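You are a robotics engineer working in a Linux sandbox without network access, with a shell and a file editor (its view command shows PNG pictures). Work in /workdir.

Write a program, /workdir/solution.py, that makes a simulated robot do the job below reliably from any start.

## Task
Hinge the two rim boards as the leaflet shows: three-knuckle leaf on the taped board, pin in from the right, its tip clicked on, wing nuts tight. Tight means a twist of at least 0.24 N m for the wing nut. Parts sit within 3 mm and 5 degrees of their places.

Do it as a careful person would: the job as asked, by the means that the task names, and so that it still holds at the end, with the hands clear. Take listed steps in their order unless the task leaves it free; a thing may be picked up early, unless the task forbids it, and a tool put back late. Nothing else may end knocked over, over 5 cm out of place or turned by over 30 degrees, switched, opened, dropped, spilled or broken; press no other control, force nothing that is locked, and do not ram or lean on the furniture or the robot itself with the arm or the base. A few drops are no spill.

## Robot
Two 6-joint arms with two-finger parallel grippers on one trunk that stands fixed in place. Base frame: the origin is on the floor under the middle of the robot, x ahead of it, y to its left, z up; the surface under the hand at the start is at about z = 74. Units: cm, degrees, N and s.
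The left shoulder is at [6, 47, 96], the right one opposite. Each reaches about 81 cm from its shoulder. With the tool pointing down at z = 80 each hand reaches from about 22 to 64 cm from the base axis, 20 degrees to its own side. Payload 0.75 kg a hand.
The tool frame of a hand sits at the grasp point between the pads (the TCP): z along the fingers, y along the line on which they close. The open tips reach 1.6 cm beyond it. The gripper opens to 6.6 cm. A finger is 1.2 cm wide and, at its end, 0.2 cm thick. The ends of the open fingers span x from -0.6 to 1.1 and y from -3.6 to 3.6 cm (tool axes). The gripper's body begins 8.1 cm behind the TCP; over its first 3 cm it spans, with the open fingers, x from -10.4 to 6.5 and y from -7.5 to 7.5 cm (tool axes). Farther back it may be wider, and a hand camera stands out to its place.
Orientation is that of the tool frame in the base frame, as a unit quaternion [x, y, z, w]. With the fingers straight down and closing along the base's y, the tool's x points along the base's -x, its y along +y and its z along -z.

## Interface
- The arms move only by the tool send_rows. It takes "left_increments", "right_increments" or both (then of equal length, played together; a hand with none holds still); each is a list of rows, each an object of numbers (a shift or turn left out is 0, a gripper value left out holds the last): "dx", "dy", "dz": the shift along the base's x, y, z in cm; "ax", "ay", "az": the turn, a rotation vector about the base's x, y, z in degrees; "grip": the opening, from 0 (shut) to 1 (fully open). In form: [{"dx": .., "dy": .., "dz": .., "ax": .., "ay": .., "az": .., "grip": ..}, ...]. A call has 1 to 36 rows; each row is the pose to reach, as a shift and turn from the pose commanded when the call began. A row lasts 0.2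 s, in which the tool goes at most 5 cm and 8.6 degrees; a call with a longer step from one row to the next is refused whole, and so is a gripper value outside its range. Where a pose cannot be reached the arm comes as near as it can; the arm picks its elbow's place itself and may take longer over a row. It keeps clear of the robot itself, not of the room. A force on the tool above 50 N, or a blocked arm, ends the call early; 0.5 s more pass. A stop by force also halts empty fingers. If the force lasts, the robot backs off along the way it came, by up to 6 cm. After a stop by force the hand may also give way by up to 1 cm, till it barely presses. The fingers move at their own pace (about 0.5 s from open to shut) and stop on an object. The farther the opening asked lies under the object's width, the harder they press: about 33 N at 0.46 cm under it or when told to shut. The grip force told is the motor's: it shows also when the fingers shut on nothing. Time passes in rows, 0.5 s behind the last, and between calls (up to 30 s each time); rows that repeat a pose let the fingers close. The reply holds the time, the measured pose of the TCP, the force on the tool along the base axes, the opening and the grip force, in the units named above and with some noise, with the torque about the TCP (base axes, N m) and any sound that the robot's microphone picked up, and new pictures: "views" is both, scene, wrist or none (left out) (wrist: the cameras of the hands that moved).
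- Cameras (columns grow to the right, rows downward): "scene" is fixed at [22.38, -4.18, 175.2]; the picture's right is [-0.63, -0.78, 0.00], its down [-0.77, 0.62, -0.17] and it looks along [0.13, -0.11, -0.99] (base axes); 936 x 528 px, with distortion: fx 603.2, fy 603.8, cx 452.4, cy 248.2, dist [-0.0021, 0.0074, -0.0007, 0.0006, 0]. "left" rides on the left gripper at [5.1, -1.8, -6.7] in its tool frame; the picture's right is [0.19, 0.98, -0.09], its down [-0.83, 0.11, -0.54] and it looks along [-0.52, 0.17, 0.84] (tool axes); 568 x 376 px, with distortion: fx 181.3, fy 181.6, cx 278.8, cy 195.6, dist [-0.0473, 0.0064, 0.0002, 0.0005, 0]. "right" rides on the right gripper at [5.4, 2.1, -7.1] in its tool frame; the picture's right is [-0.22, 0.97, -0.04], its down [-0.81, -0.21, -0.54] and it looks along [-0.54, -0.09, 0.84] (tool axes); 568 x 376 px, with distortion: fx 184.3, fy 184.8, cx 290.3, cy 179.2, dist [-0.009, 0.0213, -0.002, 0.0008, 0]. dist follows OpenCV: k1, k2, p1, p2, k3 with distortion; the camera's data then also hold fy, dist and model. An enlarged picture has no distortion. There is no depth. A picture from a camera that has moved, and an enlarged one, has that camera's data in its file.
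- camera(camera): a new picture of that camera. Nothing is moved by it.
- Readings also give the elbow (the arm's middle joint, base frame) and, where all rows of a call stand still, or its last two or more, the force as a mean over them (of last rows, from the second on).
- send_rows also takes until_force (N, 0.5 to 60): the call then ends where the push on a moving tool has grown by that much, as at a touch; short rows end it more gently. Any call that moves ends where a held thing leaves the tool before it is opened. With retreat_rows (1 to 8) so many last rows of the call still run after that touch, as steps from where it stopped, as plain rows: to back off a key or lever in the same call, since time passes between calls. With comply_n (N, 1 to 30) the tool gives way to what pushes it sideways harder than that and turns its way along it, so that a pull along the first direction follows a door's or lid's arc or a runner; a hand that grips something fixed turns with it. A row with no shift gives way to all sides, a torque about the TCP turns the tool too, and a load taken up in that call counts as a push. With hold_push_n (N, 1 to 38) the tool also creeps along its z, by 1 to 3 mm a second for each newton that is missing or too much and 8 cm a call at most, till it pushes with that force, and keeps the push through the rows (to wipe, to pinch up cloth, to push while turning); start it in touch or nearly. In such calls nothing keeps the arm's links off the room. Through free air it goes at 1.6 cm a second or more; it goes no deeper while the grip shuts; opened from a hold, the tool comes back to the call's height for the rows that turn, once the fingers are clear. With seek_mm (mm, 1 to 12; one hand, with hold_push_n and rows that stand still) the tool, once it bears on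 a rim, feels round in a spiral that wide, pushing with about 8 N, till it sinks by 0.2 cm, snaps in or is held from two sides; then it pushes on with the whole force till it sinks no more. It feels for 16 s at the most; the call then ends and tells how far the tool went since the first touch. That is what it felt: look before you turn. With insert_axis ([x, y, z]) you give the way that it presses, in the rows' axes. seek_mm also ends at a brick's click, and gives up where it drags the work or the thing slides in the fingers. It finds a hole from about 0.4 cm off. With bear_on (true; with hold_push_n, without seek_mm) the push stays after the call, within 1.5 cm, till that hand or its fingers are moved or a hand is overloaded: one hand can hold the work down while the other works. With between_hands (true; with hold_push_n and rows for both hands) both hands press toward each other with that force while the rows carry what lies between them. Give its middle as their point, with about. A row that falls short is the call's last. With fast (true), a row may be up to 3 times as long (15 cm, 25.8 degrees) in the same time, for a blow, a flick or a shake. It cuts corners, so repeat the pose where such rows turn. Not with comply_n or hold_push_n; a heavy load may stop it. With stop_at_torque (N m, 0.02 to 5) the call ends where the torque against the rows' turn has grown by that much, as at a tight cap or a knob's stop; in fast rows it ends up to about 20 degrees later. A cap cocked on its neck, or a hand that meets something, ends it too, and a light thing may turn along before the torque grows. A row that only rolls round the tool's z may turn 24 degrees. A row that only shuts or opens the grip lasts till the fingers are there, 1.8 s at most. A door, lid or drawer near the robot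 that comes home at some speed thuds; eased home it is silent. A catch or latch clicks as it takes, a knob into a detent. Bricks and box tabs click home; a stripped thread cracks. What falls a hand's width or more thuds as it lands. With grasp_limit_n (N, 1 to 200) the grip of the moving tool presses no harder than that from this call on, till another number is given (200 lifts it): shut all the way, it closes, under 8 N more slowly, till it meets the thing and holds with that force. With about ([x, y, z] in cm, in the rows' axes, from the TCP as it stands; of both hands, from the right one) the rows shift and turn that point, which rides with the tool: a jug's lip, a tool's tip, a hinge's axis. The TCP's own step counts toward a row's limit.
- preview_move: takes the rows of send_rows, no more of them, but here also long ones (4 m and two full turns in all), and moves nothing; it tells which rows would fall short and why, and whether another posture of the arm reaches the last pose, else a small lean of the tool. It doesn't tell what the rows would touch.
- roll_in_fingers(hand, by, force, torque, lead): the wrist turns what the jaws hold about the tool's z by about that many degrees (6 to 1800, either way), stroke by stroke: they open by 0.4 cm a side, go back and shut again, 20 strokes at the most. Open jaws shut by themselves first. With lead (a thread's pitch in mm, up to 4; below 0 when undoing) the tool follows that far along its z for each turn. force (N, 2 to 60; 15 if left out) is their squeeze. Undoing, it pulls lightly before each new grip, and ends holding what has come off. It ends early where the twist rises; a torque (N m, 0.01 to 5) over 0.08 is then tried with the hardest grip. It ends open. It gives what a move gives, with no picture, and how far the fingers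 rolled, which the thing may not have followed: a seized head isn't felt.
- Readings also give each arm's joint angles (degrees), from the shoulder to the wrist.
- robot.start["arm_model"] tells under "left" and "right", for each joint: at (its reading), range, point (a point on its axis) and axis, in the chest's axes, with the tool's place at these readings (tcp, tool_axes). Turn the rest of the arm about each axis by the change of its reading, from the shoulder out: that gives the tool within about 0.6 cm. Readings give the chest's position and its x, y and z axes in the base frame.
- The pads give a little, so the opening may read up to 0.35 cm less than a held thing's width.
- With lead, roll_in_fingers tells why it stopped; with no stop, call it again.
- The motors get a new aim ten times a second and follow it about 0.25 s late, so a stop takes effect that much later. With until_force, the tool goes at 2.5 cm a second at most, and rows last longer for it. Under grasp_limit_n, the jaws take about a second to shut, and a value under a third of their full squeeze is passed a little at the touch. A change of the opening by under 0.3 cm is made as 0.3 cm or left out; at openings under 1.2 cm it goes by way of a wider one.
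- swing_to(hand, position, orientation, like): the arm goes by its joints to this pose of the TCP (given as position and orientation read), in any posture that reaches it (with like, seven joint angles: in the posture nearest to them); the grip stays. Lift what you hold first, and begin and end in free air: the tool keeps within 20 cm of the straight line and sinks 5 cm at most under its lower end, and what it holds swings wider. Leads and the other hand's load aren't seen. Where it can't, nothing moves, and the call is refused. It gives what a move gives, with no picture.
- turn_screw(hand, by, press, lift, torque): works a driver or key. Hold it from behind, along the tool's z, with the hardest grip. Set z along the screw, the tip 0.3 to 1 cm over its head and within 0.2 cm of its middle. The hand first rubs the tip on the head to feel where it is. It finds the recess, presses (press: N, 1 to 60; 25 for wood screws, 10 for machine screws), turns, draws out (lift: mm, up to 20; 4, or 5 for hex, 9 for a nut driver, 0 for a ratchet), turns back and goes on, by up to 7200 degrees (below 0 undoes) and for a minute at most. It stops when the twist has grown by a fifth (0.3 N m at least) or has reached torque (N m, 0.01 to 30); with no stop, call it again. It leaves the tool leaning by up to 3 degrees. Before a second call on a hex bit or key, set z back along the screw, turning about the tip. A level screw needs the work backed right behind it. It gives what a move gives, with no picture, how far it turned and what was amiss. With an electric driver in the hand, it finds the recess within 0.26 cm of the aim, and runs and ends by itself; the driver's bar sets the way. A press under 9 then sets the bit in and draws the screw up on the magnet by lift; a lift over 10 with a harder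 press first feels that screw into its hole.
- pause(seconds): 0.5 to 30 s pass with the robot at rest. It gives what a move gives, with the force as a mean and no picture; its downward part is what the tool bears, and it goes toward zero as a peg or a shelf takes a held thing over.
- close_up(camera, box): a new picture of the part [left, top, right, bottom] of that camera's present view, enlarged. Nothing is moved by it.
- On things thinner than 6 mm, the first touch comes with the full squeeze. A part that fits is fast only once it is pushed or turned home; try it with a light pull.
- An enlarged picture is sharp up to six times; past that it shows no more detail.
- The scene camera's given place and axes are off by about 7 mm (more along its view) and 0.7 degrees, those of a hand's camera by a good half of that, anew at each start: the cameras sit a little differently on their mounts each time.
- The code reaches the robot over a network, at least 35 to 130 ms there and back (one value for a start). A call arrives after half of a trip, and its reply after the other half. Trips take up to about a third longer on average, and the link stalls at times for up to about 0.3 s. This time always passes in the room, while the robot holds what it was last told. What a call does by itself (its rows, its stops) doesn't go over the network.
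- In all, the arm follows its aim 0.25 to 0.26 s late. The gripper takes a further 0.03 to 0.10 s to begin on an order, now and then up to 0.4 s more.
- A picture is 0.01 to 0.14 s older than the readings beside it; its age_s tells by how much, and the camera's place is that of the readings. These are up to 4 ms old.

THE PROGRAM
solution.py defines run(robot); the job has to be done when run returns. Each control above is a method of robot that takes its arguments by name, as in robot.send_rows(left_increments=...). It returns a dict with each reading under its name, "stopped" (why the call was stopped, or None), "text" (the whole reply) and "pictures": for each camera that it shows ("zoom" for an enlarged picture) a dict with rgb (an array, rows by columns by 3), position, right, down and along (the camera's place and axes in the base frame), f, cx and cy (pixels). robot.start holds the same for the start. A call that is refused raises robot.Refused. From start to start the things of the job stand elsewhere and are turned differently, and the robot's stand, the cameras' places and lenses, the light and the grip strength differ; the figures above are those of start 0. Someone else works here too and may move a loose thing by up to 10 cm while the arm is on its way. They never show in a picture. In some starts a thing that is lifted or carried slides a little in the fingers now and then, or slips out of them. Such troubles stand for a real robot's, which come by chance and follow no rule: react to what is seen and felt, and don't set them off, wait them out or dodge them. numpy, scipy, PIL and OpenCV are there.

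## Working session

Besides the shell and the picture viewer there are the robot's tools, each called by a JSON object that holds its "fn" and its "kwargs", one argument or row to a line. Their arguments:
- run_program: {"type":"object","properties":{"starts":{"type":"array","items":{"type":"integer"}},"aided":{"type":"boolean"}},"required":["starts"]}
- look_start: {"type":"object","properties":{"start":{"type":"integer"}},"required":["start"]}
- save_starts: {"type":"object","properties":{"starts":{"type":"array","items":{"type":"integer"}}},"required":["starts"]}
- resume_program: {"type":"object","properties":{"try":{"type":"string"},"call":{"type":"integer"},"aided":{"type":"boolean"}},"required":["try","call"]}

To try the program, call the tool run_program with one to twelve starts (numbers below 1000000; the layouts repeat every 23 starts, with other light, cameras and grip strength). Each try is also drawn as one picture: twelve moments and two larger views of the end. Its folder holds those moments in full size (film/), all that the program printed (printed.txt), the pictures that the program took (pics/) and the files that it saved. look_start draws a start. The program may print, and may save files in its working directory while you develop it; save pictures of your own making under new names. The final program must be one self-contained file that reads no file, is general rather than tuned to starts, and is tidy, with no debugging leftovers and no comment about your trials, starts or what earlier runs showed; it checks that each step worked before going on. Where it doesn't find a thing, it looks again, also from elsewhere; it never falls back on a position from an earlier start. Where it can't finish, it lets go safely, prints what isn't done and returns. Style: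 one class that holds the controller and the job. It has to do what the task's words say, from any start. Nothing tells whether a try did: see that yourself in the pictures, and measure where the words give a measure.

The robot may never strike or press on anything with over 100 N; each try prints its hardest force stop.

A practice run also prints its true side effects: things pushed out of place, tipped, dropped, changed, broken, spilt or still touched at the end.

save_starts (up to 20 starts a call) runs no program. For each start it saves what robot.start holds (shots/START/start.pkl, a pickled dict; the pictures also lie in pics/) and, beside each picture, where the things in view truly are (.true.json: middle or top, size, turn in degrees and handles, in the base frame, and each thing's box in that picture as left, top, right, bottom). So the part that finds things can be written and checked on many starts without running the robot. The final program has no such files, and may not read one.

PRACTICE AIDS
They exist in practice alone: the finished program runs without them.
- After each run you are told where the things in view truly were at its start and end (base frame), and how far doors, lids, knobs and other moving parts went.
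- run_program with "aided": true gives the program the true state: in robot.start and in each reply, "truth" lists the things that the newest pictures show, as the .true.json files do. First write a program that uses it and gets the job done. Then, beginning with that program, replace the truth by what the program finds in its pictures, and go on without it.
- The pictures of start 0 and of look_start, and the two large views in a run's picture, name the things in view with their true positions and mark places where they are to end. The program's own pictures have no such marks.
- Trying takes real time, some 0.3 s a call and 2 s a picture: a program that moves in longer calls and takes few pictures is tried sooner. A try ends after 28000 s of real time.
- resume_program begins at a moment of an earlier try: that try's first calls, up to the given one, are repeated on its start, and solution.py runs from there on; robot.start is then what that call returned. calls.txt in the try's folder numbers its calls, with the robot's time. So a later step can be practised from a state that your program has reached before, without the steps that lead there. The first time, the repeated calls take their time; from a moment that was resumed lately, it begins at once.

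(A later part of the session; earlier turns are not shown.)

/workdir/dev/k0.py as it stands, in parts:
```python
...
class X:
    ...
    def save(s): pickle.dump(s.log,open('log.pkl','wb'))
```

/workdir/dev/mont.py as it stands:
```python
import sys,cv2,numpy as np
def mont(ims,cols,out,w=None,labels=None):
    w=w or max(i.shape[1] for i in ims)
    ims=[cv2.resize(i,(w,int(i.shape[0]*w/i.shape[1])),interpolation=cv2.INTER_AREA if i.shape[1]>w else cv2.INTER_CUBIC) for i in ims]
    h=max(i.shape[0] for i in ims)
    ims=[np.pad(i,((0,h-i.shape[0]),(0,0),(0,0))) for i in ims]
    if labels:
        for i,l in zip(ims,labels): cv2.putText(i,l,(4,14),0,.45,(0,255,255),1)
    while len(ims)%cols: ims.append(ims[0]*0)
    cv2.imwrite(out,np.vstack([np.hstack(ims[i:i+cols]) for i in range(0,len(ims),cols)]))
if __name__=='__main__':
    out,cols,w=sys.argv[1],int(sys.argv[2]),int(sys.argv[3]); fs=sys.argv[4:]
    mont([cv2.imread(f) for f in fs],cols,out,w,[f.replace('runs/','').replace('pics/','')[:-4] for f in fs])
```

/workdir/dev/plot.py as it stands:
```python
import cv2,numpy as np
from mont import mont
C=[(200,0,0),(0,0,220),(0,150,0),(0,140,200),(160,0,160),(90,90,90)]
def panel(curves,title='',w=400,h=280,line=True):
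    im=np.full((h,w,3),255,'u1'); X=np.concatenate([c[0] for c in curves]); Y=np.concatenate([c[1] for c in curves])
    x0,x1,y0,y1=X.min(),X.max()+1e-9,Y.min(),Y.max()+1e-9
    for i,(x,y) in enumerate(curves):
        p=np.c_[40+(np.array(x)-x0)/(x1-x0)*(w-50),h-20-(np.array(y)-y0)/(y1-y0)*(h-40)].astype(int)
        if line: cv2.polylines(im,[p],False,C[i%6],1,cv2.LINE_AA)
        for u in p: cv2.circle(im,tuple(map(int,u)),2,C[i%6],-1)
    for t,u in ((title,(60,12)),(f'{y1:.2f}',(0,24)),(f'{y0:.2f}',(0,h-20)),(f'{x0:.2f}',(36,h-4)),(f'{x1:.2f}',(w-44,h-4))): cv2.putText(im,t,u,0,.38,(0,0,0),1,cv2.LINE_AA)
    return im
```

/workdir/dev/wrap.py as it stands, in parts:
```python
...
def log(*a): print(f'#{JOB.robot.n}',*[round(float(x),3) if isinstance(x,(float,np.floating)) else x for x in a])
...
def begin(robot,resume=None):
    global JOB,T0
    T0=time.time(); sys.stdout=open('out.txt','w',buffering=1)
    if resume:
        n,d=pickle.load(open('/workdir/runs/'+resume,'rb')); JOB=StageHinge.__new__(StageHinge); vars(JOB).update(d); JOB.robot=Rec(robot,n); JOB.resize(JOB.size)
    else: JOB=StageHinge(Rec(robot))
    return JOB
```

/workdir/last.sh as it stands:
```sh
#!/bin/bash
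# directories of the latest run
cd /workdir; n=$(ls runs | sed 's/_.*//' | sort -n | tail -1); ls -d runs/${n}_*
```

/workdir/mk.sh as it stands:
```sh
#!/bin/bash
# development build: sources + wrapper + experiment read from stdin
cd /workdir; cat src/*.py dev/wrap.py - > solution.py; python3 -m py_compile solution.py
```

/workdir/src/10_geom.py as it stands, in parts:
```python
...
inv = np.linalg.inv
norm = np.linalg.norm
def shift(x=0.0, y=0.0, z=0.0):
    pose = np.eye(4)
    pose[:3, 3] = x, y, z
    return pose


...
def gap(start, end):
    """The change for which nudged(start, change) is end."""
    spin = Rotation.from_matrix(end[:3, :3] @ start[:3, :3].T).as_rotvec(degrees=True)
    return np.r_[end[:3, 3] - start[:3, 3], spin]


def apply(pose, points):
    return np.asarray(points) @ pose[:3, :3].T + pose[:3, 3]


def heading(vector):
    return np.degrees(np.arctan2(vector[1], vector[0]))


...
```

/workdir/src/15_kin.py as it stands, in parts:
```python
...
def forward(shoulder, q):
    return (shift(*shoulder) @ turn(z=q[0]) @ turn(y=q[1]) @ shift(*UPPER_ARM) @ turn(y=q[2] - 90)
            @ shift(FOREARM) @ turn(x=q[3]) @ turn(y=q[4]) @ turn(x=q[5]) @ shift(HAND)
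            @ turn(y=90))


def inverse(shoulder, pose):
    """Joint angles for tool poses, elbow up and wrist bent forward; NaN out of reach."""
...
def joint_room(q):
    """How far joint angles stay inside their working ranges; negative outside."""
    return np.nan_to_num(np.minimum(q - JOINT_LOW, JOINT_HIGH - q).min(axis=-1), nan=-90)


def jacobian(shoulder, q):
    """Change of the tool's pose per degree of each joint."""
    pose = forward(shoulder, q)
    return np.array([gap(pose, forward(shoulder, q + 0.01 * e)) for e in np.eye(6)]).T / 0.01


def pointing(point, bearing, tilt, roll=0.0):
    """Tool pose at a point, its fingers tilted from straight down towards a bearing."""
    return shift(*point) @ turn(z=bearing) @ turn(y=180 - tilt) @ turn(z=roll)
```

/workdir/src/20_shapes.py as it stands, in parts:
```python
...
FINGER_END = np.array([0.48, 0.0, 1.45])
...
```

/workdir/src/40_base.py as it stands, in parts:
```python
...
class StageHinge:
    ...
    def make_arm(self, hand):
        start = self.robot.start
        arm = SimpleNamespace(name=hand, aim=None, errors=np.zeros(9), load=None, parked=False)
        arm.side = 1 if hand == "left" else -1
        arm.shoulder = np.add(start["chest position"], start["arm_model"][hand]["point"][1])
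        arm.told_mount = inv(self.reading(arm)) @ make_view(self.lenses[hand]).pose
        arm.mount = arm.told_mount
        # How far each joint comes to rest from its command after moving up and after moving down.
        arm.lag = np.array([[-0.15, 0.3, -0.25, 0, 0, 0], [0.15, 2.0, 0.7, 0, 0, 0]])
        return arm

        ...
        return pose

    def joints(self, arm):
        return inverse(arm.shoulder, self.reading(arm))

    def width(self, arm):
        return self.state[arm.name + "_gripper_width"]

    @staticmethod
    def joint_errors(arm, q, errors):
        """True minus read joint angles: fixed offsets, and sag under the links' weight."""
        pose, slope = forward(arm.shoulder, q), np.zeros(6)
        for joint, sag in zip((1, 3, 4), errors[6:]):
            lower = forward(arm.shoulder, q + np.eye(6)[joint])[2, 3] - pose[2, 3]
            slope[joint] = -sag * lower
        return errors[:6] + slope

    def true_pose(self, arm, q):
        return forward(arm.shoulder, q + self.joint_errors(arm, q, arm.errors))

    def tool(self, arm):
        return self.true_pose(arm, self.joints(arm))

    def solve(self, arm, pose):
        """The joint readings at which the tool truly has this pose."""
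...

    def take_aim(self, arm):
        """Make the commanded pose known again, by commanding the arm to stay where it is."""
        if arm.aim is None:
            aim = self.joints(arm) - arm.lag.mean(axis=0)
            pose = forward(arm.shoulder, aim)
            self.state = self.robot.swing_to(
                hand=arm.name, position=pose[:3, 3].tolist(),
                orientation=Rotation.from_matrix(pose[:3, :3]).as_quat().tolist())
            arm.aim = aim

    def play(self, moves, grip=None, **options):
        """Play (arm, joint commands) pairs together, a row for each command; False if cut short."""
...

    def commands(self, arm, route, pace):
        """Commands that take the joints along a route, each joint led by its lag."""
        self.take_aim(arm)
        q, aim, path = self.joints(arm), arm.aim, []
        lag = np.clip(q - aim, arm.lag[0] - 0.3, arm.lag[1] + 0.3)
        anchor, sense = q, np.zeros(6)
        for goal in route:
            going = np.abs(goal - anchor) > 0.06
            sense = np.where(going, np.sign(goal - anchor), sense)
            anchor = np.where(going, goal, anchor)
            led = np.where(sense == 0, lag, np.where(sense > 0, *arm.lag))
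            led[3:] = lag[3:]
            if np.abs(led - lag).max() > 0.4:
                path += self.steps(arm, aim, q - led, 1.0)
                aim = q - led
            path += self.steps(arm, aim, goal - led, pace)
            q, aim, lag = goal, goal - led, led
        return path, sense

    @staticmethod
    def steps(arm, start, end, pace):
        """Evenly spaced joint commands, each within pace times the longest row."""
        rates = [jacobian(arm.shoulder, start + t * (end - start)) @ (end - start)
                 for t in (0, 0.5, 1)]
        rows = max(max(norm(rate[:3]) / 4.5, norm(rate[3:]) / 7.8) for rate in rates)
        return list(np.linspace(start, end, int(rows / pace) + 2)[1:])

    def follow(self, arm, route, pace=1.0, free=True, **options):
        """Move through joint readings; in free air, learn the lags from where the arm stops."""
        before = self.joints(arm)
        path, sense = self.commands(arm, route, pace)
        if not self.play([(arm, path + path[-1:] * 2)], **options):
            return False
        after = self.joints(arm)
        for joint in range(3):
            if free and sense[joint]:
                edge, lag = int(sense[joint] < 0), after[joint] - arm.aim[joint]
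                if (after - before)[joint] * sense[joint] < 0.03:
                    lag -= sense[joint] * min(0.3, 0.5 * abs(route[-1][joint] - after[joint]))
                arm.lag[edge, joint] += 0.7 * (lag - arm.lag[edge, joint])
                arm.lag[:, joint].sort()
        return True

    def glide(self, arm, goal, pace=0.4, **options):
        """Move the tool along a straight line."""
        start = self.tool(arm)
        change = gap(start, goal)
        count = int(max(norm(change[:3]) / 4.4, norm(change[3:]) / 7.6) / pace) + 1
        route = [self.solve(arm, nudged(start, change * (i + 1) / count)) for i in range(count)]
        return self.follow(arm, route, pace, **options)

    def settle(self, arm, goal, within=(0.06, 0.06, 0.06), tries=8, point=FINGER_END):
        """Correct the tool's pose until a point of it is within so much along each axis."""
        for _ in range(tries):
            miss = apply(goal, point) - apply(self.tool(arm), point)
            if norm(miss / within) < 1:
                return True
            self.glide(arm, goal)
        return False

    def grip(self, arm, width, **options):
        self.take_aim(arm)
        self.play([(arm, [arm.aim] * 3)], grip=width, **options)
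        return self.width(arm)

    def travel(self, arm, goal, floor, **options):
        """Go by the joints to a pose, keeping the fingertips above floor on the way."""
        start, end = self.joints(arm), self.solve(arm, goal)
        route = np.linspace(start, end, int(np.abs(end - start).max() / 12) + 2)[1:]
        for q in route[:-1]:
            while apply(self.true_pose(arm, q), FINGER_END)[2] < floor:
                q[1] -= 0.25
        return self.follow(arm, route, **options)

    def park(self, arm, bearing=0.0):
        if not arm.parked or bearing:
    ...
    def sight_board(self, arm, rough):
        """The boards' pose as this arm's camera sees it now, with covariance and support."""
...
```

View /workdir/dev/a.png

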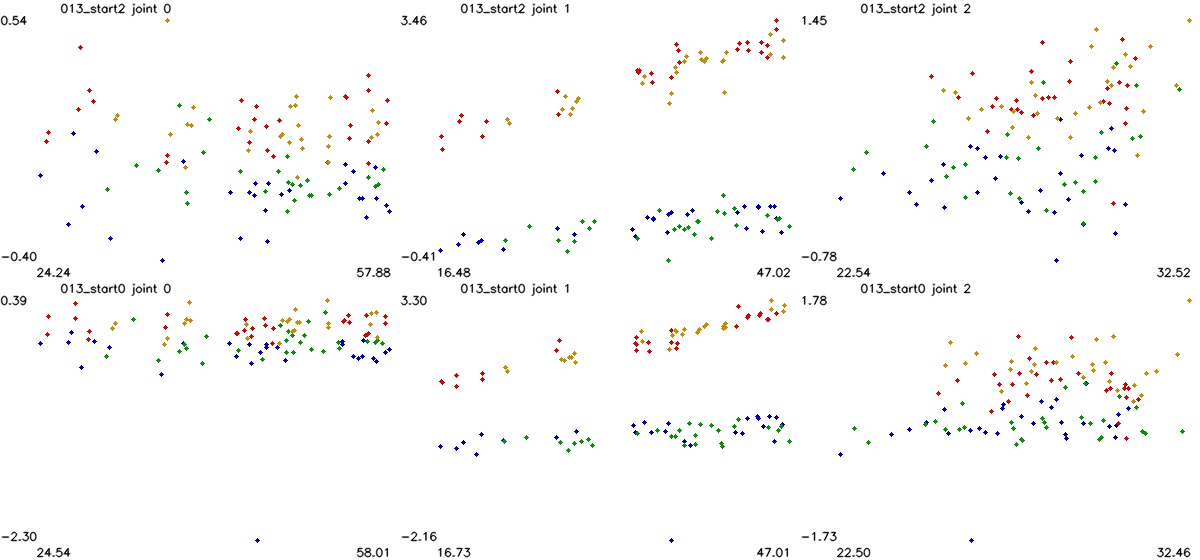

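```bash
cd /workdir && python3 - <<'E'
import re
s=open('src/40_base.py').read()
s=s.replace('''        # How far each joint comes to rest from its command after moving up and after moving down.
        arm.lag = np.array([[-0.15, 0.3, -0.25, 0, 0, 0], [0.15, 2.0, 0.7, 0, 0, 0]])
''','''        arm.drag = np.zeros((2, 6))
''')
s=s.replace('''            aim = self.joints(arm) - arm.lag.mean(axis=0)
''','''            aim = self.joints(arm) - self.lags(arm, self.joints(arm)).mean(axis=0)
''')
s=s.replace('''    def take_aim(self, arm):''','''    @staticmethod
    def lags(arm, q):
        """Joint readings minus commands at rest, after a rising and after a falling command."""
        lean, droop = np.radians([q[1], q[1] + q[2] - 90])
        lever = 6 * np.cos(lean) + 30 * np.sin(lean) + 18 * np.cos(droop) + 1
        return arm.drag + [[-0.1, 0.017 * lever - 0.4, 0.15, 0, 0, 0],
                           [0.1, 0.053 * lever + 0.6, 0.75, 0, 0, 0]]

    def take_aim(self, arm):''')
a=s.index('    def commands(self'); b=s.index('    @staticmethod\n    def steps')
s=s[:a]+'''    def commands(self, arm, route, pace):
        """Commands that take the joints along a route, each joint led by its lag."""
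        self.take_aim(arm)
        q, aim, path = self.joints(arm), arm.aim, []
        anchor, sense = q, np.zeros(6)
        for goal in route:
            going = np.abs(goal - anchor) > 0.1
            sense = np.where(going, np.sign(goal - anchor), sense)
            anchor = np.where(going, goal, anchor)
            rising, falling = self.lags(arm, goal)
            lag = (rising + falling + sense * (rising - falling)) / 2
            if np.abs(q - lag - aim).max() > 0.7:
                path += self.steps(arm, aim, q - lag, 1.0)
                aim = q - lag
            path += self.steps(arm, aim, goal - lag, pace)
            q, aim = goal, goal - lag
        return path

'''+s[b:]
a=s.index('    def follow(self'); b=s.index('    def glide')
s=s[:a]+'''    def follow(self, arm, route, pace=1.0, **options):
        path = self.commands(arm, route, pace)
        return self.play([(arm, path + path[-1:] * 2)], **options)

'''+s[b:]
a=s.index('    def settle(self'); b=s.index('    def grip(')
s=s[:a]+'''    def trim(self, arm, goal, point, within, lean=1.5, wig=0):
        """One small step of a point of the tool to its goal, by the smoothest joints that do."""
        self.take_aim(arm)
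        q, pose = self.joints(arm), self.tool(arm)
        scale = np.r_[within, [lean] * 3]
        miss = gap(pose @ shift(*point), goal @ shift(*point)) / scale
        slopes = jacobian(arm.shoulder, q + arm.errors[:6], point) / scale[:, None]
        for free in ([3, 4, 5], [0, 3, 4, 5], [0, 2, 3, 4, 5], range(6)):
            step = np.zeros(6)
            step[free] = np.linalg.lstsq(slopes[:, free], miss)[0]
            if norm(slopes @ step - miss) < 0.7:
                break
        rising, falling = self.lags(arm, q)
        lag = np.clip(q - arm.aim, rising - 1, falling + 1)
        inset = np.array([0.05, 0.15, 0.15, 9, 9, 9])
        lag = np.where(step > 0, np.minimum(lag, rising + inset), lag)
        lag = np.where(step < 0, np.maximum(lag, falling - inset), lag)
        if not step[1]:
            lag[1] = np.clip(lag[1], rising[1] + 0.6, falling[1] - 0.6)
        aim = q + 0.8 * step - lag
        # Commands within a millimetre of the last are ignored, hence the slight roll first.
        return self.play([(arm, [aim + ((0, 0, 0, 0, 0, 1),(0,-.3*np.sign(step[1]+1e-9),0,0,0,0),0)[wig], aim, aim])])

    def settle(self, arm, goal, point=FINGER_END, within=(0.05, 0.05, 0.2), lean=1.5, tries=20, wig=0):
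        """Trim the tool's pose until a point of it is within so much along each axis."""
        for i in range(tries):
            miss = gap(self.tool(arm) @ shift(*point), goal @ shift(*point))
            if norm(miss[:3] / within) < 1 and norm(miss[3:]) < lean:
                return i
            self.trim(arm, goal, point, within, lean, wig)
        return tries

'''+s[b:]
s=s.replace('''        return self.follow(arm, route, **options)

    def park''','''        if not self.follow(arm, route, **options):
            return False
        last, q = np.diff(np.vstack([start, route]), axis=0)[-1], self.joints(arm)
        surprise = q - arm.aim - self.lags(arm, q)
        arm.drag += 0.2 * np.clip(surprise, -0.6, 0.6) * [last > 0.6, last < -0.6]
        return True

    def park''')
open('src/40_base.py','w').write(s)
s=open('src/15_kin.py').read()
a=s.index('def jacobian'); b=s.index('def pointing')
s=s[:a]+'''def jacobian(shoulder, q, point=(0, 0, 0)):
    """Shift of a point of the tool, and the tool's turn, per degree of each joint."""
    pose, *moved = (forward(shoulder, q + 0.01 * e) @ shift(*point) for e in np.eye(7, 6, -1))
    return np.array([gap(pose, other) for other in moved]).T / 0.01


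'''+s[b:]
open('src/15_kin.py','w').write(s)
E
./mk.sh <<'E'
def run(robot):
    j=begin(robot,'011_start2/ck_cal.pkl'); a=j.right; rng=np.random.default_rng(0)
    for b in j.arms: b.drag=np.zeros((2,6))
    for k in range(18):
        while True:
            p=np.array([rng.uniform(40,55),a.side*rng.uniform(-8,20),rng.uniform(85,87)])
            g=pointing(p,heading(p-a.shoulder)+rng.uniform(-40,40),rng.uniform(0,40),rng.uniform(-160,160))
            if joint_room(inverse(a.shoulder,shift(z=3)@g))>2: break
        j.travel(a,shift(z=3)@g,86); j.glide(a,g)
        e=lambda: np.round(100*(apply(j.tool(a),FINGER_END)-apply(g,FINGER_END))).astype(int)
        r=[k%3,e(),j.settle(a,g,within=(.04,.04,.2),wig=k%3)]
        for i in range(3):
            g=shift(z=-.2)@g; j.trim(a,g,FINGER_END,(.04,.04,.1),wig=k%3); r+=[e()]
        r+=[j.settle(a,g,within=(.1,.04,.04),wig=k%3)]
        g=shift(z=-.6)@g; j.glide(a,g,pace=.05); r+=[e()]
        log(*r)
E
```

```text
(no output)
```

{"fn": "resume_program", "kwargs": {
  "try": "011_start2",
  "call": 67
}}

```text
start 2: the program ran to its end; ended at 701 s after 362 calls; force stops 0; side effects: none; picture: runs/014_start2/film.png
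truly, at the start (base frame, cm): three-knuckle stage hinge leaf middle [36.2, 27.8, 77.1], turned -88.0 degrees; two-knuckle stage hinge leaf middle [48.0, 29.9, 77.1], turned 164.0 degrees; ball-head pin middle [29.4, -0.1, 76.1], turned -21.0 degrees; pin tip middle [26.1, 17.3, 75.3], turned -171.0 degrees; wing nut middle [37.9, -1.4, 75.1], turned -22.0 degrees; wing nut middle [35.2, -9.8, 75.1], turned 27.0 degrees; wing nut middle [55.5, 1.5, 75.1], turned -161.0 degrees; wing nut middle [50.6, -6.1, 75.1], turned 97.0 degrees; pin rest middle [29.3, -0.3, 75.5], turned -111.0 degrees; leaf rest middle [41.6, 29.2, 75.4], turned -80.0 degrees; cross screwdriver middle [31.7, 43.7, 76.0], turned -19.0 degrees; cross-head screw middle [38.7, 50.2, 76.5], turned -63.0 degrees; cross-head screw middle [41.9, 51.9, 76.5], turned -63.0 degrees; cross-head screw middle [45.2, 53.6, 76.5], turned -63.0 degrees; screw block middle [43.6, 52.7, 75.5], turned -63.0 degrees; cross-head screw middle [48.4, 55.2, 76.5], turned -63.0 degrees
truly, at the end (base frame, cm): three-knuckle stage hinge leaf middle [36.2, 27.8, 77.1], turned -88.0 degrees; two-knuckle stage hinge leaf middle [48.0, 29.9, 77.1], turned 164.0 degrees; ball-head pin middle [29.4, -0.1, 76.1], turned -21.0 degrees; pin tip middle [26.1, 17.3, 75.3], turned -171.0 degrees; wing nut middle [37.9, -1.4, 75.1], turned -22.0 degrees; wing nut middle [35.2, -9.8, 75.1], turned 27.0 degrees; wing nut middle [55.5, 1.5, 75.1], turned -161.0 degrees; wing nut middle [50.6, -6.1, 75.1], turned 97.0 degrees; pin rest middle [29.3, -0.3, 75.5], turned -111.0 degrees; cross screwdriver middle [31.7, 43.7, 76.0], turned -19.0 degrees; cross-head screw middle [38.7, 50.2, 76.5], turned -63.0 degrees; cross-head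 screw middle [41.9, 51.9, 76.5], turned -63.0 degrees; cross-head screw middle [45.2, 53.6, 76.5], turned -63.0 degrees; screw block middle [43.6, 52.7, 75.5], turned -63.0 degrees; wedge middle [23.5, 64.8, 75.4], turned 26.0 degrees; leaf rest middle [41.6, 29.2, 75.4], turned -80.0 degrees
```

```bash
cd /workdir && cat $(./last.sh)/out.txt
```

```text
#99 0 [9 1 7] 16 [-3 -6  2] [ 5  9 25] [12 18 36] 9 [ 7 -2 -3]
#108 1 [13  3 12] 3 [0 5 3] [ 0 -6  3] [-4  1  3] 0 [ 1 -5  0]
#123 2 [-7 -4 10] 6 [ 8  7 16] [-2 -8  2] [-19   1  10] 3 [-2 -4  6]
#138 0 [ 5  3 17] 4 [ 1  5 21] [ -2   0 -10] [3 2 5] 5 [ 9 12 -8]
#165 1 [5 8 6] 1 [-4  2  9] [10  8 21] [ 3  6 10] 20 [-2 -3 -1]
#181 2 [14 -1 21] 3 [ -4 -12  19] [-4  4 10] [ 3  9 12] 7 [17  5 13]
#202 0 [ 6 -1 19] 11 [12  5 17] [ 4  4 23] [ -4 -10  -8] 3 [ -6 -12 -12]
#229 1 [-4 13 20] 1 [  0 -14 -27] [ -3 -16  -6] [ 1 12  4] 20 [ 0 -3 17]
#236 2 [-3  8 17] 1 [ 1 -8  3] [-9 -3 16] [2 0 0] 0 [10  8 13]
#252 0 [ 3  0 21] 9 [ 5 -2 20] [ 5 -5  4] [14  9 25] 1 [-3  8  9]
#262 1 [ 8  0 26] 1 [ 7 13 17] [-5  3 12] [13 10 34] 2 [ 4 -8 17]
#287 2 [-7 13 23] 17 [-6 -4 12] [-1 -5  7] [-6 -9 10] 1 [-1 -2  9]
#309 0 [  0 -10  16] 5 [  6 -15   4] [-5  0 -1] [-1 10 26] 11 [-6  6  0]
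#333 1 [ 6 -5 19] 3 [-9 -8  0] [13  5 26] [-14 -25 -31] 15 [-1  8  4]
#348 2 [12 -7  9] 3 [ 2  1 13] [ 0 -1  0] [ 1  0 23] 6 [4 3 9]
#362 0 [12 -7 20] 3 [ 3 15 30] [10 -6  9] [ 4  0 12] 5 [-1 -6 -5]
#383 1 [16  4 10] 4 [-2  0  9] [ 3  3 13] [ 3  5 15] 10 [ 3 -6 16]
#429 2 [  7  -8 -11] 20 [-14  -8 -10] [ -9 -10  10] [ 6  8 10] 20 [  0 -11  -4]
```

```bash
cd /workdir && python3 - <<'E'
import pickle,numpy as np
s=pickle.load(open('shots/0/start.pkl','rb'))
for h in ('left','right'):
    print(h,{k:np.round(v,2).tolist() for k,v in s['arm_model'][h].items() if k in('at','range','axis')})
E
./mk.sh <<'E'
def run(robot):
    j=begin(robot,'011_start2/ck_cal.pkl'); a=j.right
    for b in j.arms: b.drag=np.zeros((2,6))
    g=pointing(j.board[:3,3]+[-2,-3,10],heading(j.board[:3,3]-a.shoulder)+15,30,60)
    j.travel(a,shift(z=3)@g,84); j.glide(a,g); D=[]
    for b in j.arms: log(j.joints(b),j.state[b.name+'_joint angles'])
    r=np.delete(j.state['right_joint angles'],2); sg=np.sign(r*j.joints(a))
    def go(dq):
        a.aim=a.aim+dq; pose=forward(a.shoulder,a.aim); t=j.state['t']
        j.state=j.robot.swing_to(hand=a.name, position=pose[:3, 3].tolist(),orientation=Rotation.from_matrix(pose[:3, :3]).as_quat().tolist(),like=np.insert(sg*a.aim,2,0).tolist())
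        D.append(np.r_[a.aim,j.joints(a),j.state['right_force'],j.state['t']-t])
    go(0)
    for k,s,ns in ((1,.2,(6,22,20)),(2,.2,(10,16,14)),(0,.05,(8,14,12)),(4,.1,(10,14,10)),(3,.1,(10,14,10)),(5,.2,(8,10,8))):
        for sn,n in zip((1,-1,1),ns):
            for i in range(n): go(np.eye(6)[k]*s*sn)
    np.save('D.npy',np.array(D)); log(time.time()-T0)
E
```

```text
left {'at': [64.75, 40.69, 0.0, 46.17, 0.16, 94.04, 64.59], 'range': [[-175.0, 175.0], [-104.0, 70.0], [0.0, 0.0], [2.0, 178.0], [-175.0, 175.0], [-105.0, 126.0], [-175.0, 175.0]], 'axis': [[0.0, 0.0, -1.0], [0.9, 0.43, 0.0], [0.0, 0.0, 0.0], [0.9, 0.43, 0.0], [-0.43, 0.9, -0.05], [0.9, 0.43, -0.0], [0.01, -0.01, 1.0]]}
right {'at': [20.55, -15.38, 0.0, 107.14, 0.0, 88.8, 20.37], 'range': [[-175.0, 175.0], [-104.0, 70.0], [0.0, 0.0], [2.0, 178.0], [-175.0, 175.0], [-105.0, 126.0], [-175.0, 175.0]], 'axis': [[0.0, 0.0, 1.0], [-0.35, 0.94, 0.0], [0.0, 0.0, 0.0], [-0.35, 0.94, 0.0], [0.94, 0.35, -0.03], [-0.35, 0.94, 0.0], [-0.01, -0.0, -1.0]]}
```

{"fn": "resume_program", "kwargs": {
  "try": "011_start2",
  "call": 67
}}

```text
start 2: the program ran to its end; ended at 343 s after 220 calls; force stops 0; side effects: none; picture: runs/015_start2/film.png
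truly, at the start (base frame, cm): three-knuckle stage hinge leaf middle [36.2, 27.8, 77.1], turned -88.0 degrees; two-knuckle stage hinge leaf middle [48.0, 29.9, 77.1], turned 164.0 degrees; ball-head pin middle [29.4, -0.1, 76.1], turned -21.0 degrees; pin tip middle [26.1, 17.3, 75.3], turned -171.0 degrees; wing nut middle [37.9, -1.4, 75.1], turned -22.0 degrees; wing nut middle [35.2, -9.8, 75.1], turned 27.0 degrees; wing nut middle [55.5, 1.5, 75.1], turned -161.0 degrees; wing nut middle [50.6, -6.1, 75.1], turned 97.0 degrees; pin rest middle [29.3, -0.3, 75.5], turned -111.0 degrees; leaf rest middle [41.6, 29.2, 75.4], turned -80.0 degrees; cross screwdriver middle [31.7, 43.7, 76.0], turned -19.0 degrees; cross-head screw middle [38.7, 50.2, 76.5], turned -63.0 degrees; cross-head screw middle [41.9, 51.9, 76.5], turned -63.0 degrees; cross-head screw middle [45.2, 53.6, 76.5], turned -63.0 degrees; screw block middle [43.6, 52.7, 75.5], turned -63.0 degrees; cross-head screw middle [48.4, 55.2, 76.5], turned -63.0 degrees
truly, at the end (base frame, cm): three-knuckle stage hinge leaf middle [36.2, 27.8, 77.1], turned -88.0 degrees; two-knuckle stage hinge leaf middle [48.0, 29.9, 77.1], turned 164.0 degrees; ball-head pin middle [29.4, -0.1, 76.1], turned -21.0 degrees; pin tip middle [26.1, 17.3, 75.3], turned -171.0 degrees; wing nut middle [37.9, -1.4, 75.1], turned -22.0 degrees; wing nut middle [50.6, -6.1, 75.1], turned 97.0 degrees; pin rest middle [29.3, -0.3, 75.5], turned -111.0 degrees; leaf rest middle [41.6, 29.2, 75.4], turned -80.0 degrees; cross screwdriver middle [31.7, 43.7, 76.0], turned -19.0 degrees; cross-head screw middle [38.7, 50.2, 76.5], turned -63.0 degrees; cross-head screw middle [41.9, 51.9, 76.5], turned -63.0 degrees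; leaflet middle [72.1, 11.1, 87.9], turned -89.0 degrees; cross-head screw middle [45.2, 53.6, 76.5], turned -63.0 degrees; screw block middle [43.6, 52.7, 75.5], turned -63.0 degrees; wedge middle [23.5, 64.8, 75.4], turned 26.0 degrees; cross-head screw middle [48.4, 55.2, 76.5], turned -63.0 degrees
```

```bash
cd /workdir && head -8 $(./last.sh)/out.txt | cut -c1-250; tail -1 $(./last.sh)/out.txt; cp $(./last.sh)/D.npy dev/D.npy; cd dev && python3 - <<'E'
from plot import *
D=np.load('D.npy'); i=1; P=[]
for k,n in ((1,48),(2,40),(0,34),(4,34),(3,34),(5,26)):
    d=D[i-1:i+n]; i+=n
    P.append(panel([(d[:,k]-d[0,k],d[:,6+m]-d[0,m if m==k else 6+m]) for m in range(6)],f'joint {k}'))
mont(P,3,'a.png'); print(D[:,-1].mean())
E
```

```text
#70 [ -0.12 -29.28 124.29   1.49  83.27   0.87] [0.1, -29.2, 0.0, 124.2, -1.5, 83.3, -1.0]
#70 [55.16 50.18 49.09  9.7  52.64 39.93] [55.1, 50.4, 0.0, 48.8, 9.8, 52.8, 39.8]
#287 93.727
#287 93.727
0.8285714285714286
```

View /workdir/dev/a.png

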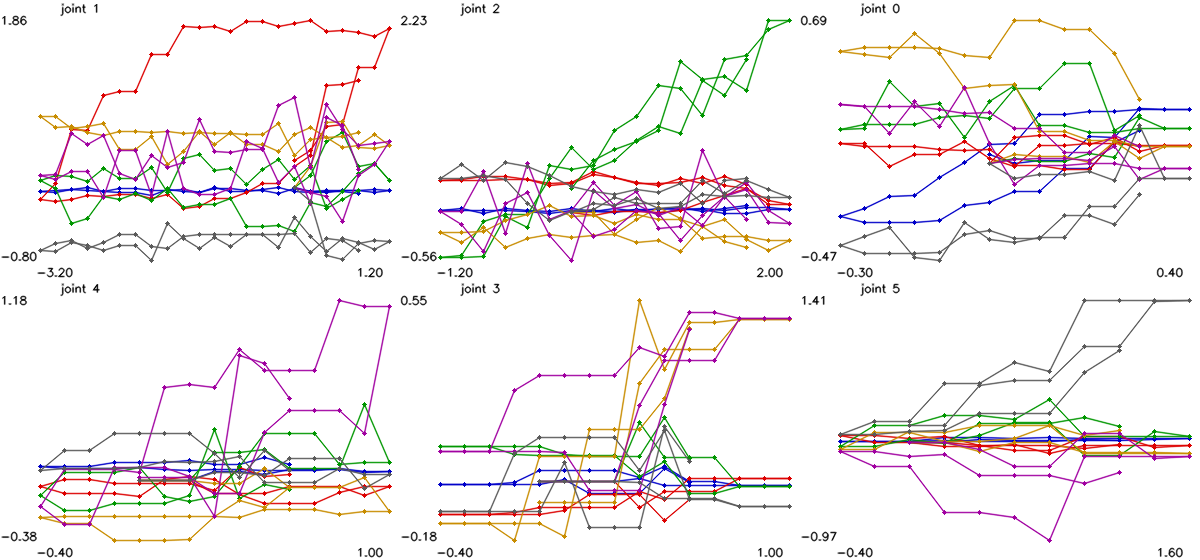

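```bash
cd /workdir && ./mk.sh <<'E'
def run(robot):
    j=begin(robot,'011_start2/ck_cal.pkl'); a=j.right
    for b in j.arms: b.drag=np.zeros((2,6))
    g=pointing(j.board[:3,3]+[-2,-3,10],heading(j.board[:3,3]-a.shoulder)+15,30,60)
    j.travel(a,shift(z=3)@g,84); j.glide(a,g); D=[]; S=[]
    def go(dq):
        j.play([(a,[a.aim+dq]*3)])
        v,seen,cov,sup=j.sight_board(a,False); T=j.board@inv(inv(v.pose)@seen)@inv(a.mount); S.append((T,j.tool(a)))
        log(j.state['right_position'],j.state['right_orientation'],np.delete(j.state['right_joint angles'],2),np.round(100*gap(S[0][1],S[-1][1])).astype(int),np.round(100*gap(S[0][0],T)).astype(int))
    for i in range(3): go(0)
    for k,s,n in ((4,.1,10),(5,.2,8),(1,-.2,6)):
        for i in range(n): go(np.eye(6)[k]*s)
E
```

```text
(no output)
```

{"fn": "resume_program", "kwargs": {
  "try": "011_start2",
  "call": 67
}}

```text
start 2: the program ran to its end; ended at 202 s after 57 calls; force stops 0; side effects: none; picture: runs/016_start2/film.png
truly, at the start (base frame, cm): three-knuckle stage hinge leaf middle [36.2, 27.8, 77.1], turned -88.0 degrees; two-knuckle stage hinge leaf middle [48.0, 29.9, 77.1], turned 164.0 degrees; ball-head pin middle [29.4, -0.1, 76.1], turned -21.0 degrees; pin tip middle [26.1, 17.3, 75.3], turned -171.0 degrees; wing nut middle [37.9, -1.4, 75.1], turned -22.0 degrees; wing nut middle [35.2, -9.8, 75.1], turned 27.0 degrees; wing nut middle [55.5, 1.5, 75.1], turned -161.0 degrees; wing nut middle [50.6, -6.1, 75.1], turned 97.0 degrees; pin rest middle [29.3, -0.3, 75.5], turned -111.0 degrees; leaf rest middle [41.6, 29.2, 75.4], turned -80.0 degrees; cross screwdriver middle [31.7, 43.7, 76.0], turned -19.0 degrees; cross-head screw middle [38.7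, 50.2, 76.5], turned -63.0 degrees; cross-head screw middle [41.9, 51.9, 76.5], turned -63.0 degrees; cross-head screw middle [45.2, 53.6, 76.5], turned -63.0 degrees; screw block middle [43.6, 52.7, 75.5], turned -63.0 degrees; cross-head screw middle [48.4, 55.2, 76.5], turned -63.0 degrees
truly, at the end (base frame, cm): three-knuckle stage hinge leaf middle [36.2, 27.8, 77.1], turned -88.0 degrees; two-knuckle stage hinge leaf middle [48.0, 29.9, 77.1], turned 164.0 degrees; ball-head pin middle [29.4, -0.1, 76.1], turned -21.0 degrees; pin tip middle [26.1, 17.3, 75.3], turned -171.0 degrees; wing nut middle [37.9, -1.4, 75.1], turned -22.0 degrees; wing nut middle [35.2, -9.8, 75.1], turned 27.0 degrees; wing nut middle [50.6, -6.1, 75.1], turned 97.0 degrees; pin rest middle [29.3, -0.3, 75.5], turned -111.0 degrees; leaf rest middle [41.6, 29.2, 75.4], turned -80.0 degrees; cross screwdriver middle [31.7, 43.7, 76.0], turned -19.0 degrees; cross-head screw middle [38.7, 50.2, 76.5], turned -63.0 degrees; cross-head screw middle [41.9, 51.9, 76.5], turned -63.0 degrees; leaflet middle [72.1, 11.1, 87.9], turned -89.0 degrees; cross-head screw middle [45.2, 53.6, 76.5], turned -63.0 degrees; screw block middle [43.6, 52.7, 75.5], turned -63.0 degrees; wedge middle [23.5, 64.8, 75.4], turned 26.0 degrees
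```

```bash
cd /workdir && cat $(./last.sh)/out.txt | tr -s ' '
```

```text
#72 [41.47, 8.64, 88.37] [-0.095, 0.963, 0.231, 0.106] [55.1 50.4 48.8 9.8 52.8 39.8] [0 0 0 0 0 0] [0 0 0 0 0 0]
#74 [41.47, 8.64, 88.36] [-0.095, 0.963, 0.231, 0.106] [55.1 50.4 48.8 9.8 52.8 39.8] [ 0 0 -1 0 0 0] [ 0 0 0 -2 -1 -1]
#76 [41.47, 8.64, 88.36] [-0.095, 0.963, 0.231, 0.106] [55.1 50.4 48.8 9.8 52.8 39.8] [ 0 0 -1 0 0 0] [ 0 0 0 -3 0 -1]
#78 [41.47, 8.61, 88.24] [-0.095, 0.962, 0.231, 0.106] [55.1 50.4 49.1 9.9 52.6 39.7] [ 0 -3 -13 3 -1 1] [ -2 -2 -13 -5 2 4]
#80 [41.45, 8.6, 88.11] [-0.095, 0.963, 0.23, 0.105] [55.1 50.4 49.3 9.9 52.5 39.7] [ -2 -4 -26 -12 10 1] [ -5 -6 -26 -15 6 4]
#82 [41.21, 8.46, 87.72] [-0.098, 0.964, 0.226, 0.098] [55.1 50.6 49.3 10.3 53.1 39.3] [-26 -18 -65 -69 76 47] [-28 -18 -64 -71 67 45]
#84 [41.21, 8.46, 87.72] [-0.098, 0.964, 0.226, 0.098] [55.1 50.6 49.3 10.3 53.1 39.3] [-26 -18 -65 -69 76 47] [-28 -18 -64 -70 68 45]
#86 [41.22, 8.48, 87.73] [-0.098, 0.964, 0.227, 0.098] [55.1 50.6 49.3 10.3 53. 39.3] [-25 -16 -64 -58 77 48] [-27 -16 -63 -67 64 43]
#88 [41.2, 8.45, 87.71] [-0.098, 0.964, 0.226, 0.098] [55.1 50.6 49.3 10.3 53.1 39.3] [-27 -19 -66 -69 76 47] [-29 -18 -65 -75 72 47]
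#90 [41.2, 8.45, 87.71] [-0.098, 0.964, 0.226, 0.098] [55.1 50.6 49.3 10.3 53.1 39.3] [-27 -19 -66 -69 76 47] [-29 -18 -65 -76 72 46]
#92 [41.2, 8.45, 87.71] [-0.098, 0.964, 0.226, 0.098] [55.1 50.6 49.3 10.3 53.1 39.3] [-27 -19 -66 -69 76 47] [-29 -18 -65 -75 72 47]
#94 [41.2, 8.45, 87.71] [-0.098, 0.964, 0.226, 0.098] [55.1 50.6 49.3 10.3 53.1 39.3] [-27 -19 -66 -69 76 47] [-29 -18 -66 -75 72 47]
#96 [41.1, 8.33, 87.56] [-0.098, 0.965, 0.223, 0.095] [55.1 50.6 49.4 10.3 53.5 39.3] [ -37 -31 -81 -108 107 51] [ -40 -33 -82 -114 104 54]
#98 [41.1, 8.33, 87.56] [-0.098, 0.965, 0.223, 0.095] [55.1 50.6 49.4 10.3 53.5 39.3] [ -37 -31 -81 -108 107 51] [ -40 -33 -82 -115 104 54]
#100 [41.1, 8.33, 87.56] [-0.098, 0.965, 0.223, 0.095] [55.1 50.6 49.4 10.3 53.5 39.3] [ -37 -31 -81 -108 107 51] [ -40 -33 -82 -115 104 55]
#102 [41.05, 8.33, 87.56] [-0.094, 0.966, 0.223, 0.093] [55.1 50.6 49.4 10.4 53.6 39.6] [ -42 -31 -81 -108 142 11] [ -46 -32 -81 -111 136 20]
#104 [41.05, 8.33, 87.56] [-0.094, 0.966, 0.223, 0.093] [55.1 50.6 49.4 10.4 53.6 39.6] [ -42 -31 -81 -108 142 11] [ -46 -31 -81 -111 137 20]
#106 [41.05, 8.33, 87.56] [-0.094, 0.966, 0.223, 0.093] [55.1 50.6 49.4 10.4 53.6 39.6] [ -42 -31 -81 -108 142 11] [ -46 -31 -81 -111 137 20]
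#108 [41.01, 8.28, 87.53] [-0.089, 0.967, 0.223, 0.091] [55.1 50.6 49.4 10.3 53.8 40.4] [ -46 -36 -84 -107 179 -39] [ -46 -37 -85 -115 174 -40]
#110 [41.06, 8.28, 87.6] [-0.088, 0.967, 0.222, 0.091] [55.1 50.7 49.2 10.2 54. 40.6] [ -41 -36 -77 -117 180 -51] [ -45 -36 -77 -123 174 -50]
#112 [41.1, 8.33, 87.63] [-0.084, 0.967, 0.224, 0.092] [55.1 50.7 49.2 10.2 53.8 40.9] [-37 -31 -74 -89 182 -96] [-40 -31 -74 -98 179 -84]
#114 [41.12, 8.34, 87.73] [-0.083, 0.967, 0.224, 0.091] [55.1 50.7 49.1 10.2 53.9 41.1] [ -35 -30 -64 -89 196 -104] [-39 -30 -67 -94 186 -92]
#116 [41.16, 8.46, 87.81] [-0.083, 0.966, 0.226, 0.093] [55.1 50.7 49. 10.2 53.6 41.1] [ -31 -18 -56 -62 175 -106] [ -31 -19 -57 -64 164 -101]
#118 [41.15, 8.44, 87.8] [-0.083, 0.966, 0.226, 0.092] [55.1 50.7 49. 10.2 53.6 41.1] [ -32 -20 -57 -63 186 -103] [ -32 -22 -59 -67 166 -101]
#120 [41.09, 8.33, 87.73] [-0.084, 0.967, 0.224, 0.091] [55.1 50.7 49. 10.2 54. 41.1] [-38 -31 -64 -90 193 -93] [ -40 -30 -65 -100 190 -92]
#122 [41.17, 8.38, 87.79] [-0.085, 0.966, 0.224, 0.093] [55.1 50.7 48.9 10. 53.9 41.1] [-30 -26 -58 -87 168 -86] [-32 -28 -57 -94 163 -91]
#124 [41.18, 8.37, 87.79] [-0.085, 0.966, 0.224, 0.093] [55.1 50.7 48.9 10. 53.9 41.1] [-29 -27 -58 -87 168 -86] [-31 -29 -57 -95 160 -90]
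```

```bash
cd /workdir && ./mk.sh <<'E'
def run(robot):
    j=begin(robot,'011_start2/ck_cal.pkl'); a=j.right
    for b in j.arms: b.drag=np.zeros((2,6))
    g=pointing(j.board[:3,3]+[-4,-8,12],heading(j.board[:3,3]-a.shoulder)+15,30,60)
    j.travel(a,shift(z=3)@g,84); j.glide(a,g); R={}
    rd=lambda: np.r_[j.state['right_position'],np.delete(j.state['right_joint angles'],2),j.state['right_force']]
    for name,o in dict(plain={},comply=dict(comply_n=30),until=dict(until_force=50),fast=dict(fast=True)).items():
        R[name]=D=[]
        for i in range(24):
            j.state=j.robot.send_rows(right_increments=[dict(dz=-.04)]*2,**o); D.append(rd())
    for name,row in dict(rep_z=dict(dz=.5),rep_az=dict(az=3),rep_small=dict(dz=.02)).items():
        R[name]=D=[]
        for i in range(16):
            j.state=j.robot.send_rows(right_increments=[row,{},{}]); D.append(rd())
    R['hold']=D=[]
    for i in range(10):
        j.state=j.robot.send_rows(right_increments=[{}]*20); D.append(rd())
    pickle.dump(R,open('R.pkl','wb'))
E
```

```text
(no output)
```

{"fn": "resume_program", "kwargs": {
  "try": "011_start2",
  "call": 67
}}

```text
start 2: the program ran to its end; ended at 368 s after 157 calls; force stops 0; side effects: none; picture: runs/017_start2/film.png
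truly, at the start (base frame, cm): three-knuckle stage hinge leaf middle [36.2, 27.8, 77.1], turned -88.0 degrees; two-knuckle stage hinge leaf middle [48.0, 29.9, 77.1], turned 164.0 degrees; ball-head pin middle [29.4, -0.1, 76.1], turned -21.0 degrees; pin tip middle [26.1, 17.3, 75.3], turned -171.0 degrees; wing nut middle [37.9, -1.4, 75.1], turned -22.0 degrees; wing nut middle [35.2, -9.8, 75.1], turned 27.0 degrees; wing nut middle [55.5, 1.5, 75.1], turned -161.0 degrees; wing nut middle [50.6, -6.1, 75.1], turned 97.0 degrees; pin rest middle [29.3, -0.3, 75.5], turned -111.0 degrees; leaf rest middle [41.6, 29.2, 75.4], turned -80.0 degrees; cross screwdriver middle [31.7, 43.7, 76.0], turned -19.0 degrees; cross-head screw middle [38.7, 50.2, 76.5], turned -63.0 degrees; cross-head screw middle [41.9, 51.9, 76.5], turned -63.0 degrees; cross-head screw middle [45.2, 53.6, 76.5], turned -63.0 degrees; screw block middle [43.6, 52.7, 75.5], turned -63.0 degrees; cross-head screw middle [48.4, 55.2, 76.5], turned -63.0 degrees
truly, at the end (base frame, cm): three-knuckle stage hinge leaf middle [36.2, 27.8, 77.1], turned -88.0 degrees; two-knuckle stage hinge leaf middle [48.0, 29.9, 77.1], turned 164.0 degrees; ball-head pin middle [29.4, -0.1, 76.1], turned -21.0 degrees; pin tip middle [26.1, 17.3, 75.3], turned -171.0 degrees; wing nut middle [37.9, -1.4, 75.1], turned -22.0 degrees; wing nut middle [35.2, -9.8, 75.1], turned 27.0 degrees; wing nut middle [55.5, 1.5, 75.1], turned -161.0 degrees; wing nut middle [50.6, -6.1, 75.1], turned 97.0 degrees; pin rest middle [29.3, -0.3, 75.5], turned -111.0 degrees; cross screwdriver middle [31.7, 43.7, 76.0], turned -19.0 degrees; leaf rest middle [41.6, 29.2, 75.4], turned -80.0 degrees; cross-head screw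 middle [38.7, 50.2, 76.5], turned -63.0 degrees; cross-head screw middle [41.9, 51.9, 76.5], turned -63.0 degrees; cross-head screw middle [45.2, 53.6, 76.5], turned -63.0 degrees; screw block middle [43.6, 52.7, 75.5], turned -63.0 degrees; wedge middle [23.5, 64.8, 75.4], turned 26.0 degrees
```

```bash
cd /workdir && head -5 $(./last.sh)/out.txt | cut -c1-200; cp $(./last.sh)/R.pkl dev/; cd dev; python3 - <<'E'
from plot import *
import pickle
R=pickle.load(open('R.pkl','rb')); P=[]
for n,D in R.items():
    D=np.array(D); D=D-D[0]; t=np.arange(len(D))
    P.append(panel([(t,D[:,k]) for k in range(3)],n+' xyz',300,170)); P.append(panel([(t,D[:,3+k]) for k in range(6)],n+' joints',300,170))
mont(P,4,'a.png')
E
```

```text
(no output)
```

View /workdir/dev/a.png

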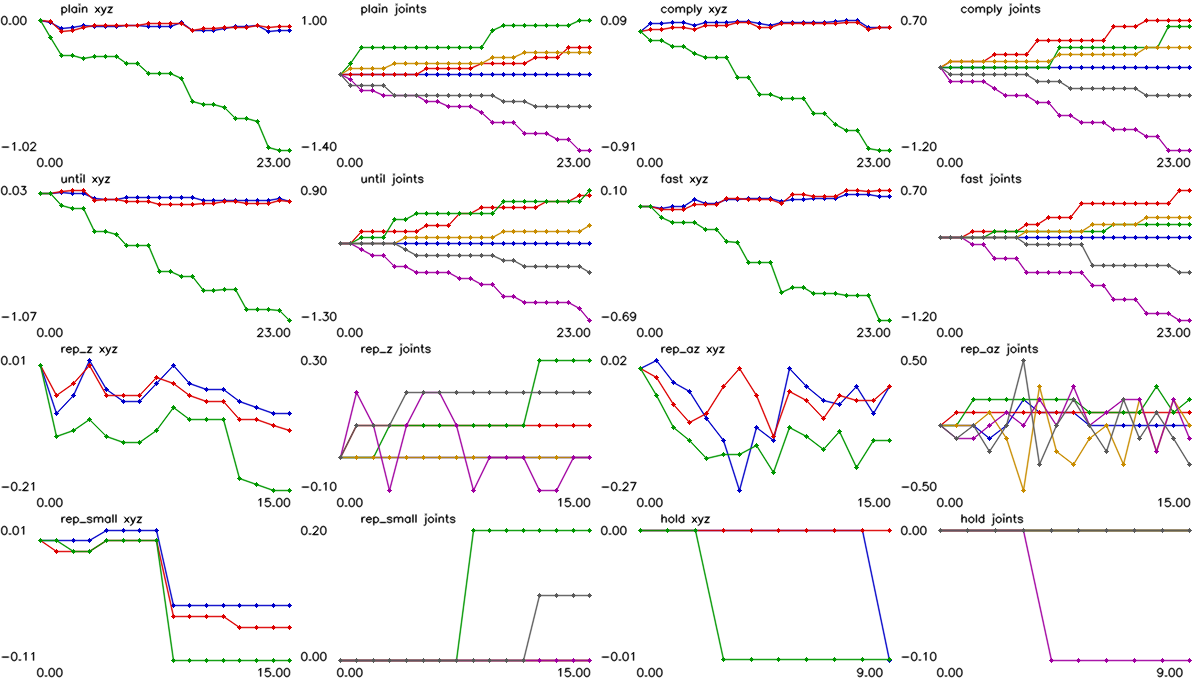

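```bash
cd /workdir && ./mk.sh <<'E'
def run(robot):
    j=begin(robot,'011_start2/ck_cal.pkl'); a=j.right
    for b in j.arms: b.drag=np.zeros((2,6))
    g=pointing(j.board[:3,3]+[-4,-8,12],heading(j.board[:3,3]-a.shoulder)+15,30,60)
    j.travel(a,shift(z=3)@g,84); j.glide(a,g); R={}
    rd=lambda: np.r_[j.state['right_position'],np.delete(j.state['right_joint angles'],2),j.state['right_force']]
    for name,row in dict(az=dict(az=.08),pitch=dict(ax=-.05,ay=.035),tang=dict(dx=.033,dy=-.023)).items():
        R[name]=D=[]
        for i in range(60):
            j.state=j.robot.send_rows(right_increments=[{k:v*(1 if i<30 else -1) for k,v in row.items()}]*2); D.append(rd())
    for name,row in dict(rep_az=dict(az=.02)).items():
        R[name]=D=[]
        for i in range(12):
            j.state=j.robot.send_rows(right_increments=[row,{},{}]); D.append(rd())
    pickle.dump(R,open('R.pkl','wb'))
E
```

```text
(no output)
```

{"fn": "resume_program", "kwargs": {
  "try": "011_start2",
  "call": 67
}}

```text
start 2: the program ran to its end; ended at 364 s after 195 calls; force stops 0; side effects: none; picture: runs/018_start2/film.png
truly, at the start (base frame, cm): three-knuckle stage hinge leaf middle [36.2, 27.8, 77.1], turned -88.0 degrees; two-knuckle stage hinge leaf middle [48.0, 29.9, 77.1], turned 164.0 degrees; ball-head pin middle [29.4, -0.1, 76.1], turned -21.0 degrees; pin tip middle [26.1, 17.3, 75.3], turned -171.0 degrees; wing nut middle [37.9, -1.4, 75.1], turned -22.0 degrees; wing nut middle [35.2, -9.8, 75.1], turned 27.0 degrees; wing nut middle [55.5, 1.5, 75.1], turned -161.0 degrees; wing nut middle [50.6, -6.1, 75.1], turned 97.0 degrees; pin rest middle [29.3, -0.3, 75.5], turned -111.0 degrees; leaf rest middle [41.6, 29.2, 75.4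], turned -80.0 degrees; cross screwdriver middle [31.7, 43.7, 76.0], turned -19.0 degrees; cross-head screw middle [38.7, 50.2, 76.5], turned -63.0 degrees; cross-head screw middle [41.9, 51.9, 76.5], turned -63.0 degrees; cross-head screw middle [45.2, 53.6, 76.5], turned -63.0 degrees; screw block middle [43.6, 52.7, 75.5], turned -63.0 degrees; cross-head screw middle [48.4, 55.2, 76.5], turned -63.0 degrees
truly, at the end (base frame, cm): three-knuckle stage hinge leaf middle [36.2, 27.8, 77.1], turned -88.0 degrees; two-knuckle stage hinge leaf middle [48.0, 29.9, 77.1], turned 164.0 degrees; ball-head pin middle [29.4, -0.1, 76.1], turned -21.0 degrees; pin tip middle [26.1, 17.3, 75.3], turned -171.0 degrees; wing nut middle [37.9, -1.4, 75.1], turned -22.0 degrees; wing nut middle [35.2, -9.8, 75.1], turned 27.0 degrees; wing nut middle [55.5, 1.5, 75.1], turned -161.0 degrees; wing nut middle [50.6, -6.1, 75.1], turned 97.0 degrees; pin rest middle [29.3, -0.3, 75.5], turned -111.0 degrees; cross screwdriver middle [31.7, 43.7, 76.0], turned -19.0 degrees; cross-head screw middle [38.7, 50.2, 76.5], turned -63.0 degrees; leaf rest middle [41.6, 29.2, 75.4], turned -80.0 degrees; cross-head screw middle [41.9, 51.9, 76.5], turned -63.0 degrees; cross-head screw middle [45.2, 53.6, 76.5], turned -63.0 degrees; screw block middle [43.6, 52.7, 75.5], turned -63.0 degrees; wedge middle [23.5, 64.8, 75.4], turned 26.0 degrees
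```

```bash
cd /workdir && head -5 $(./last.sh)/out.txt | cut -c1-200; cp $(./last.sh)/R.pkl dev/; cd dev; python3 - <<'E'
from plot import *
import pickle
R=pickle.load(open('R.pkl','rb')); P=[]
for n,D in R.items():
    D=np.array(D); D=D-D[0]; t=np.arange(len(D))
    P.append(panel([(t,D[:,k]) for k in range(3)],n+' xyz',300,220)); P.append(panel([(t,D[:,3+k]) for k in range(6)],n+' joints',300,220))
mont(P,4,'a.png')
E
```

```text
(no output)
```

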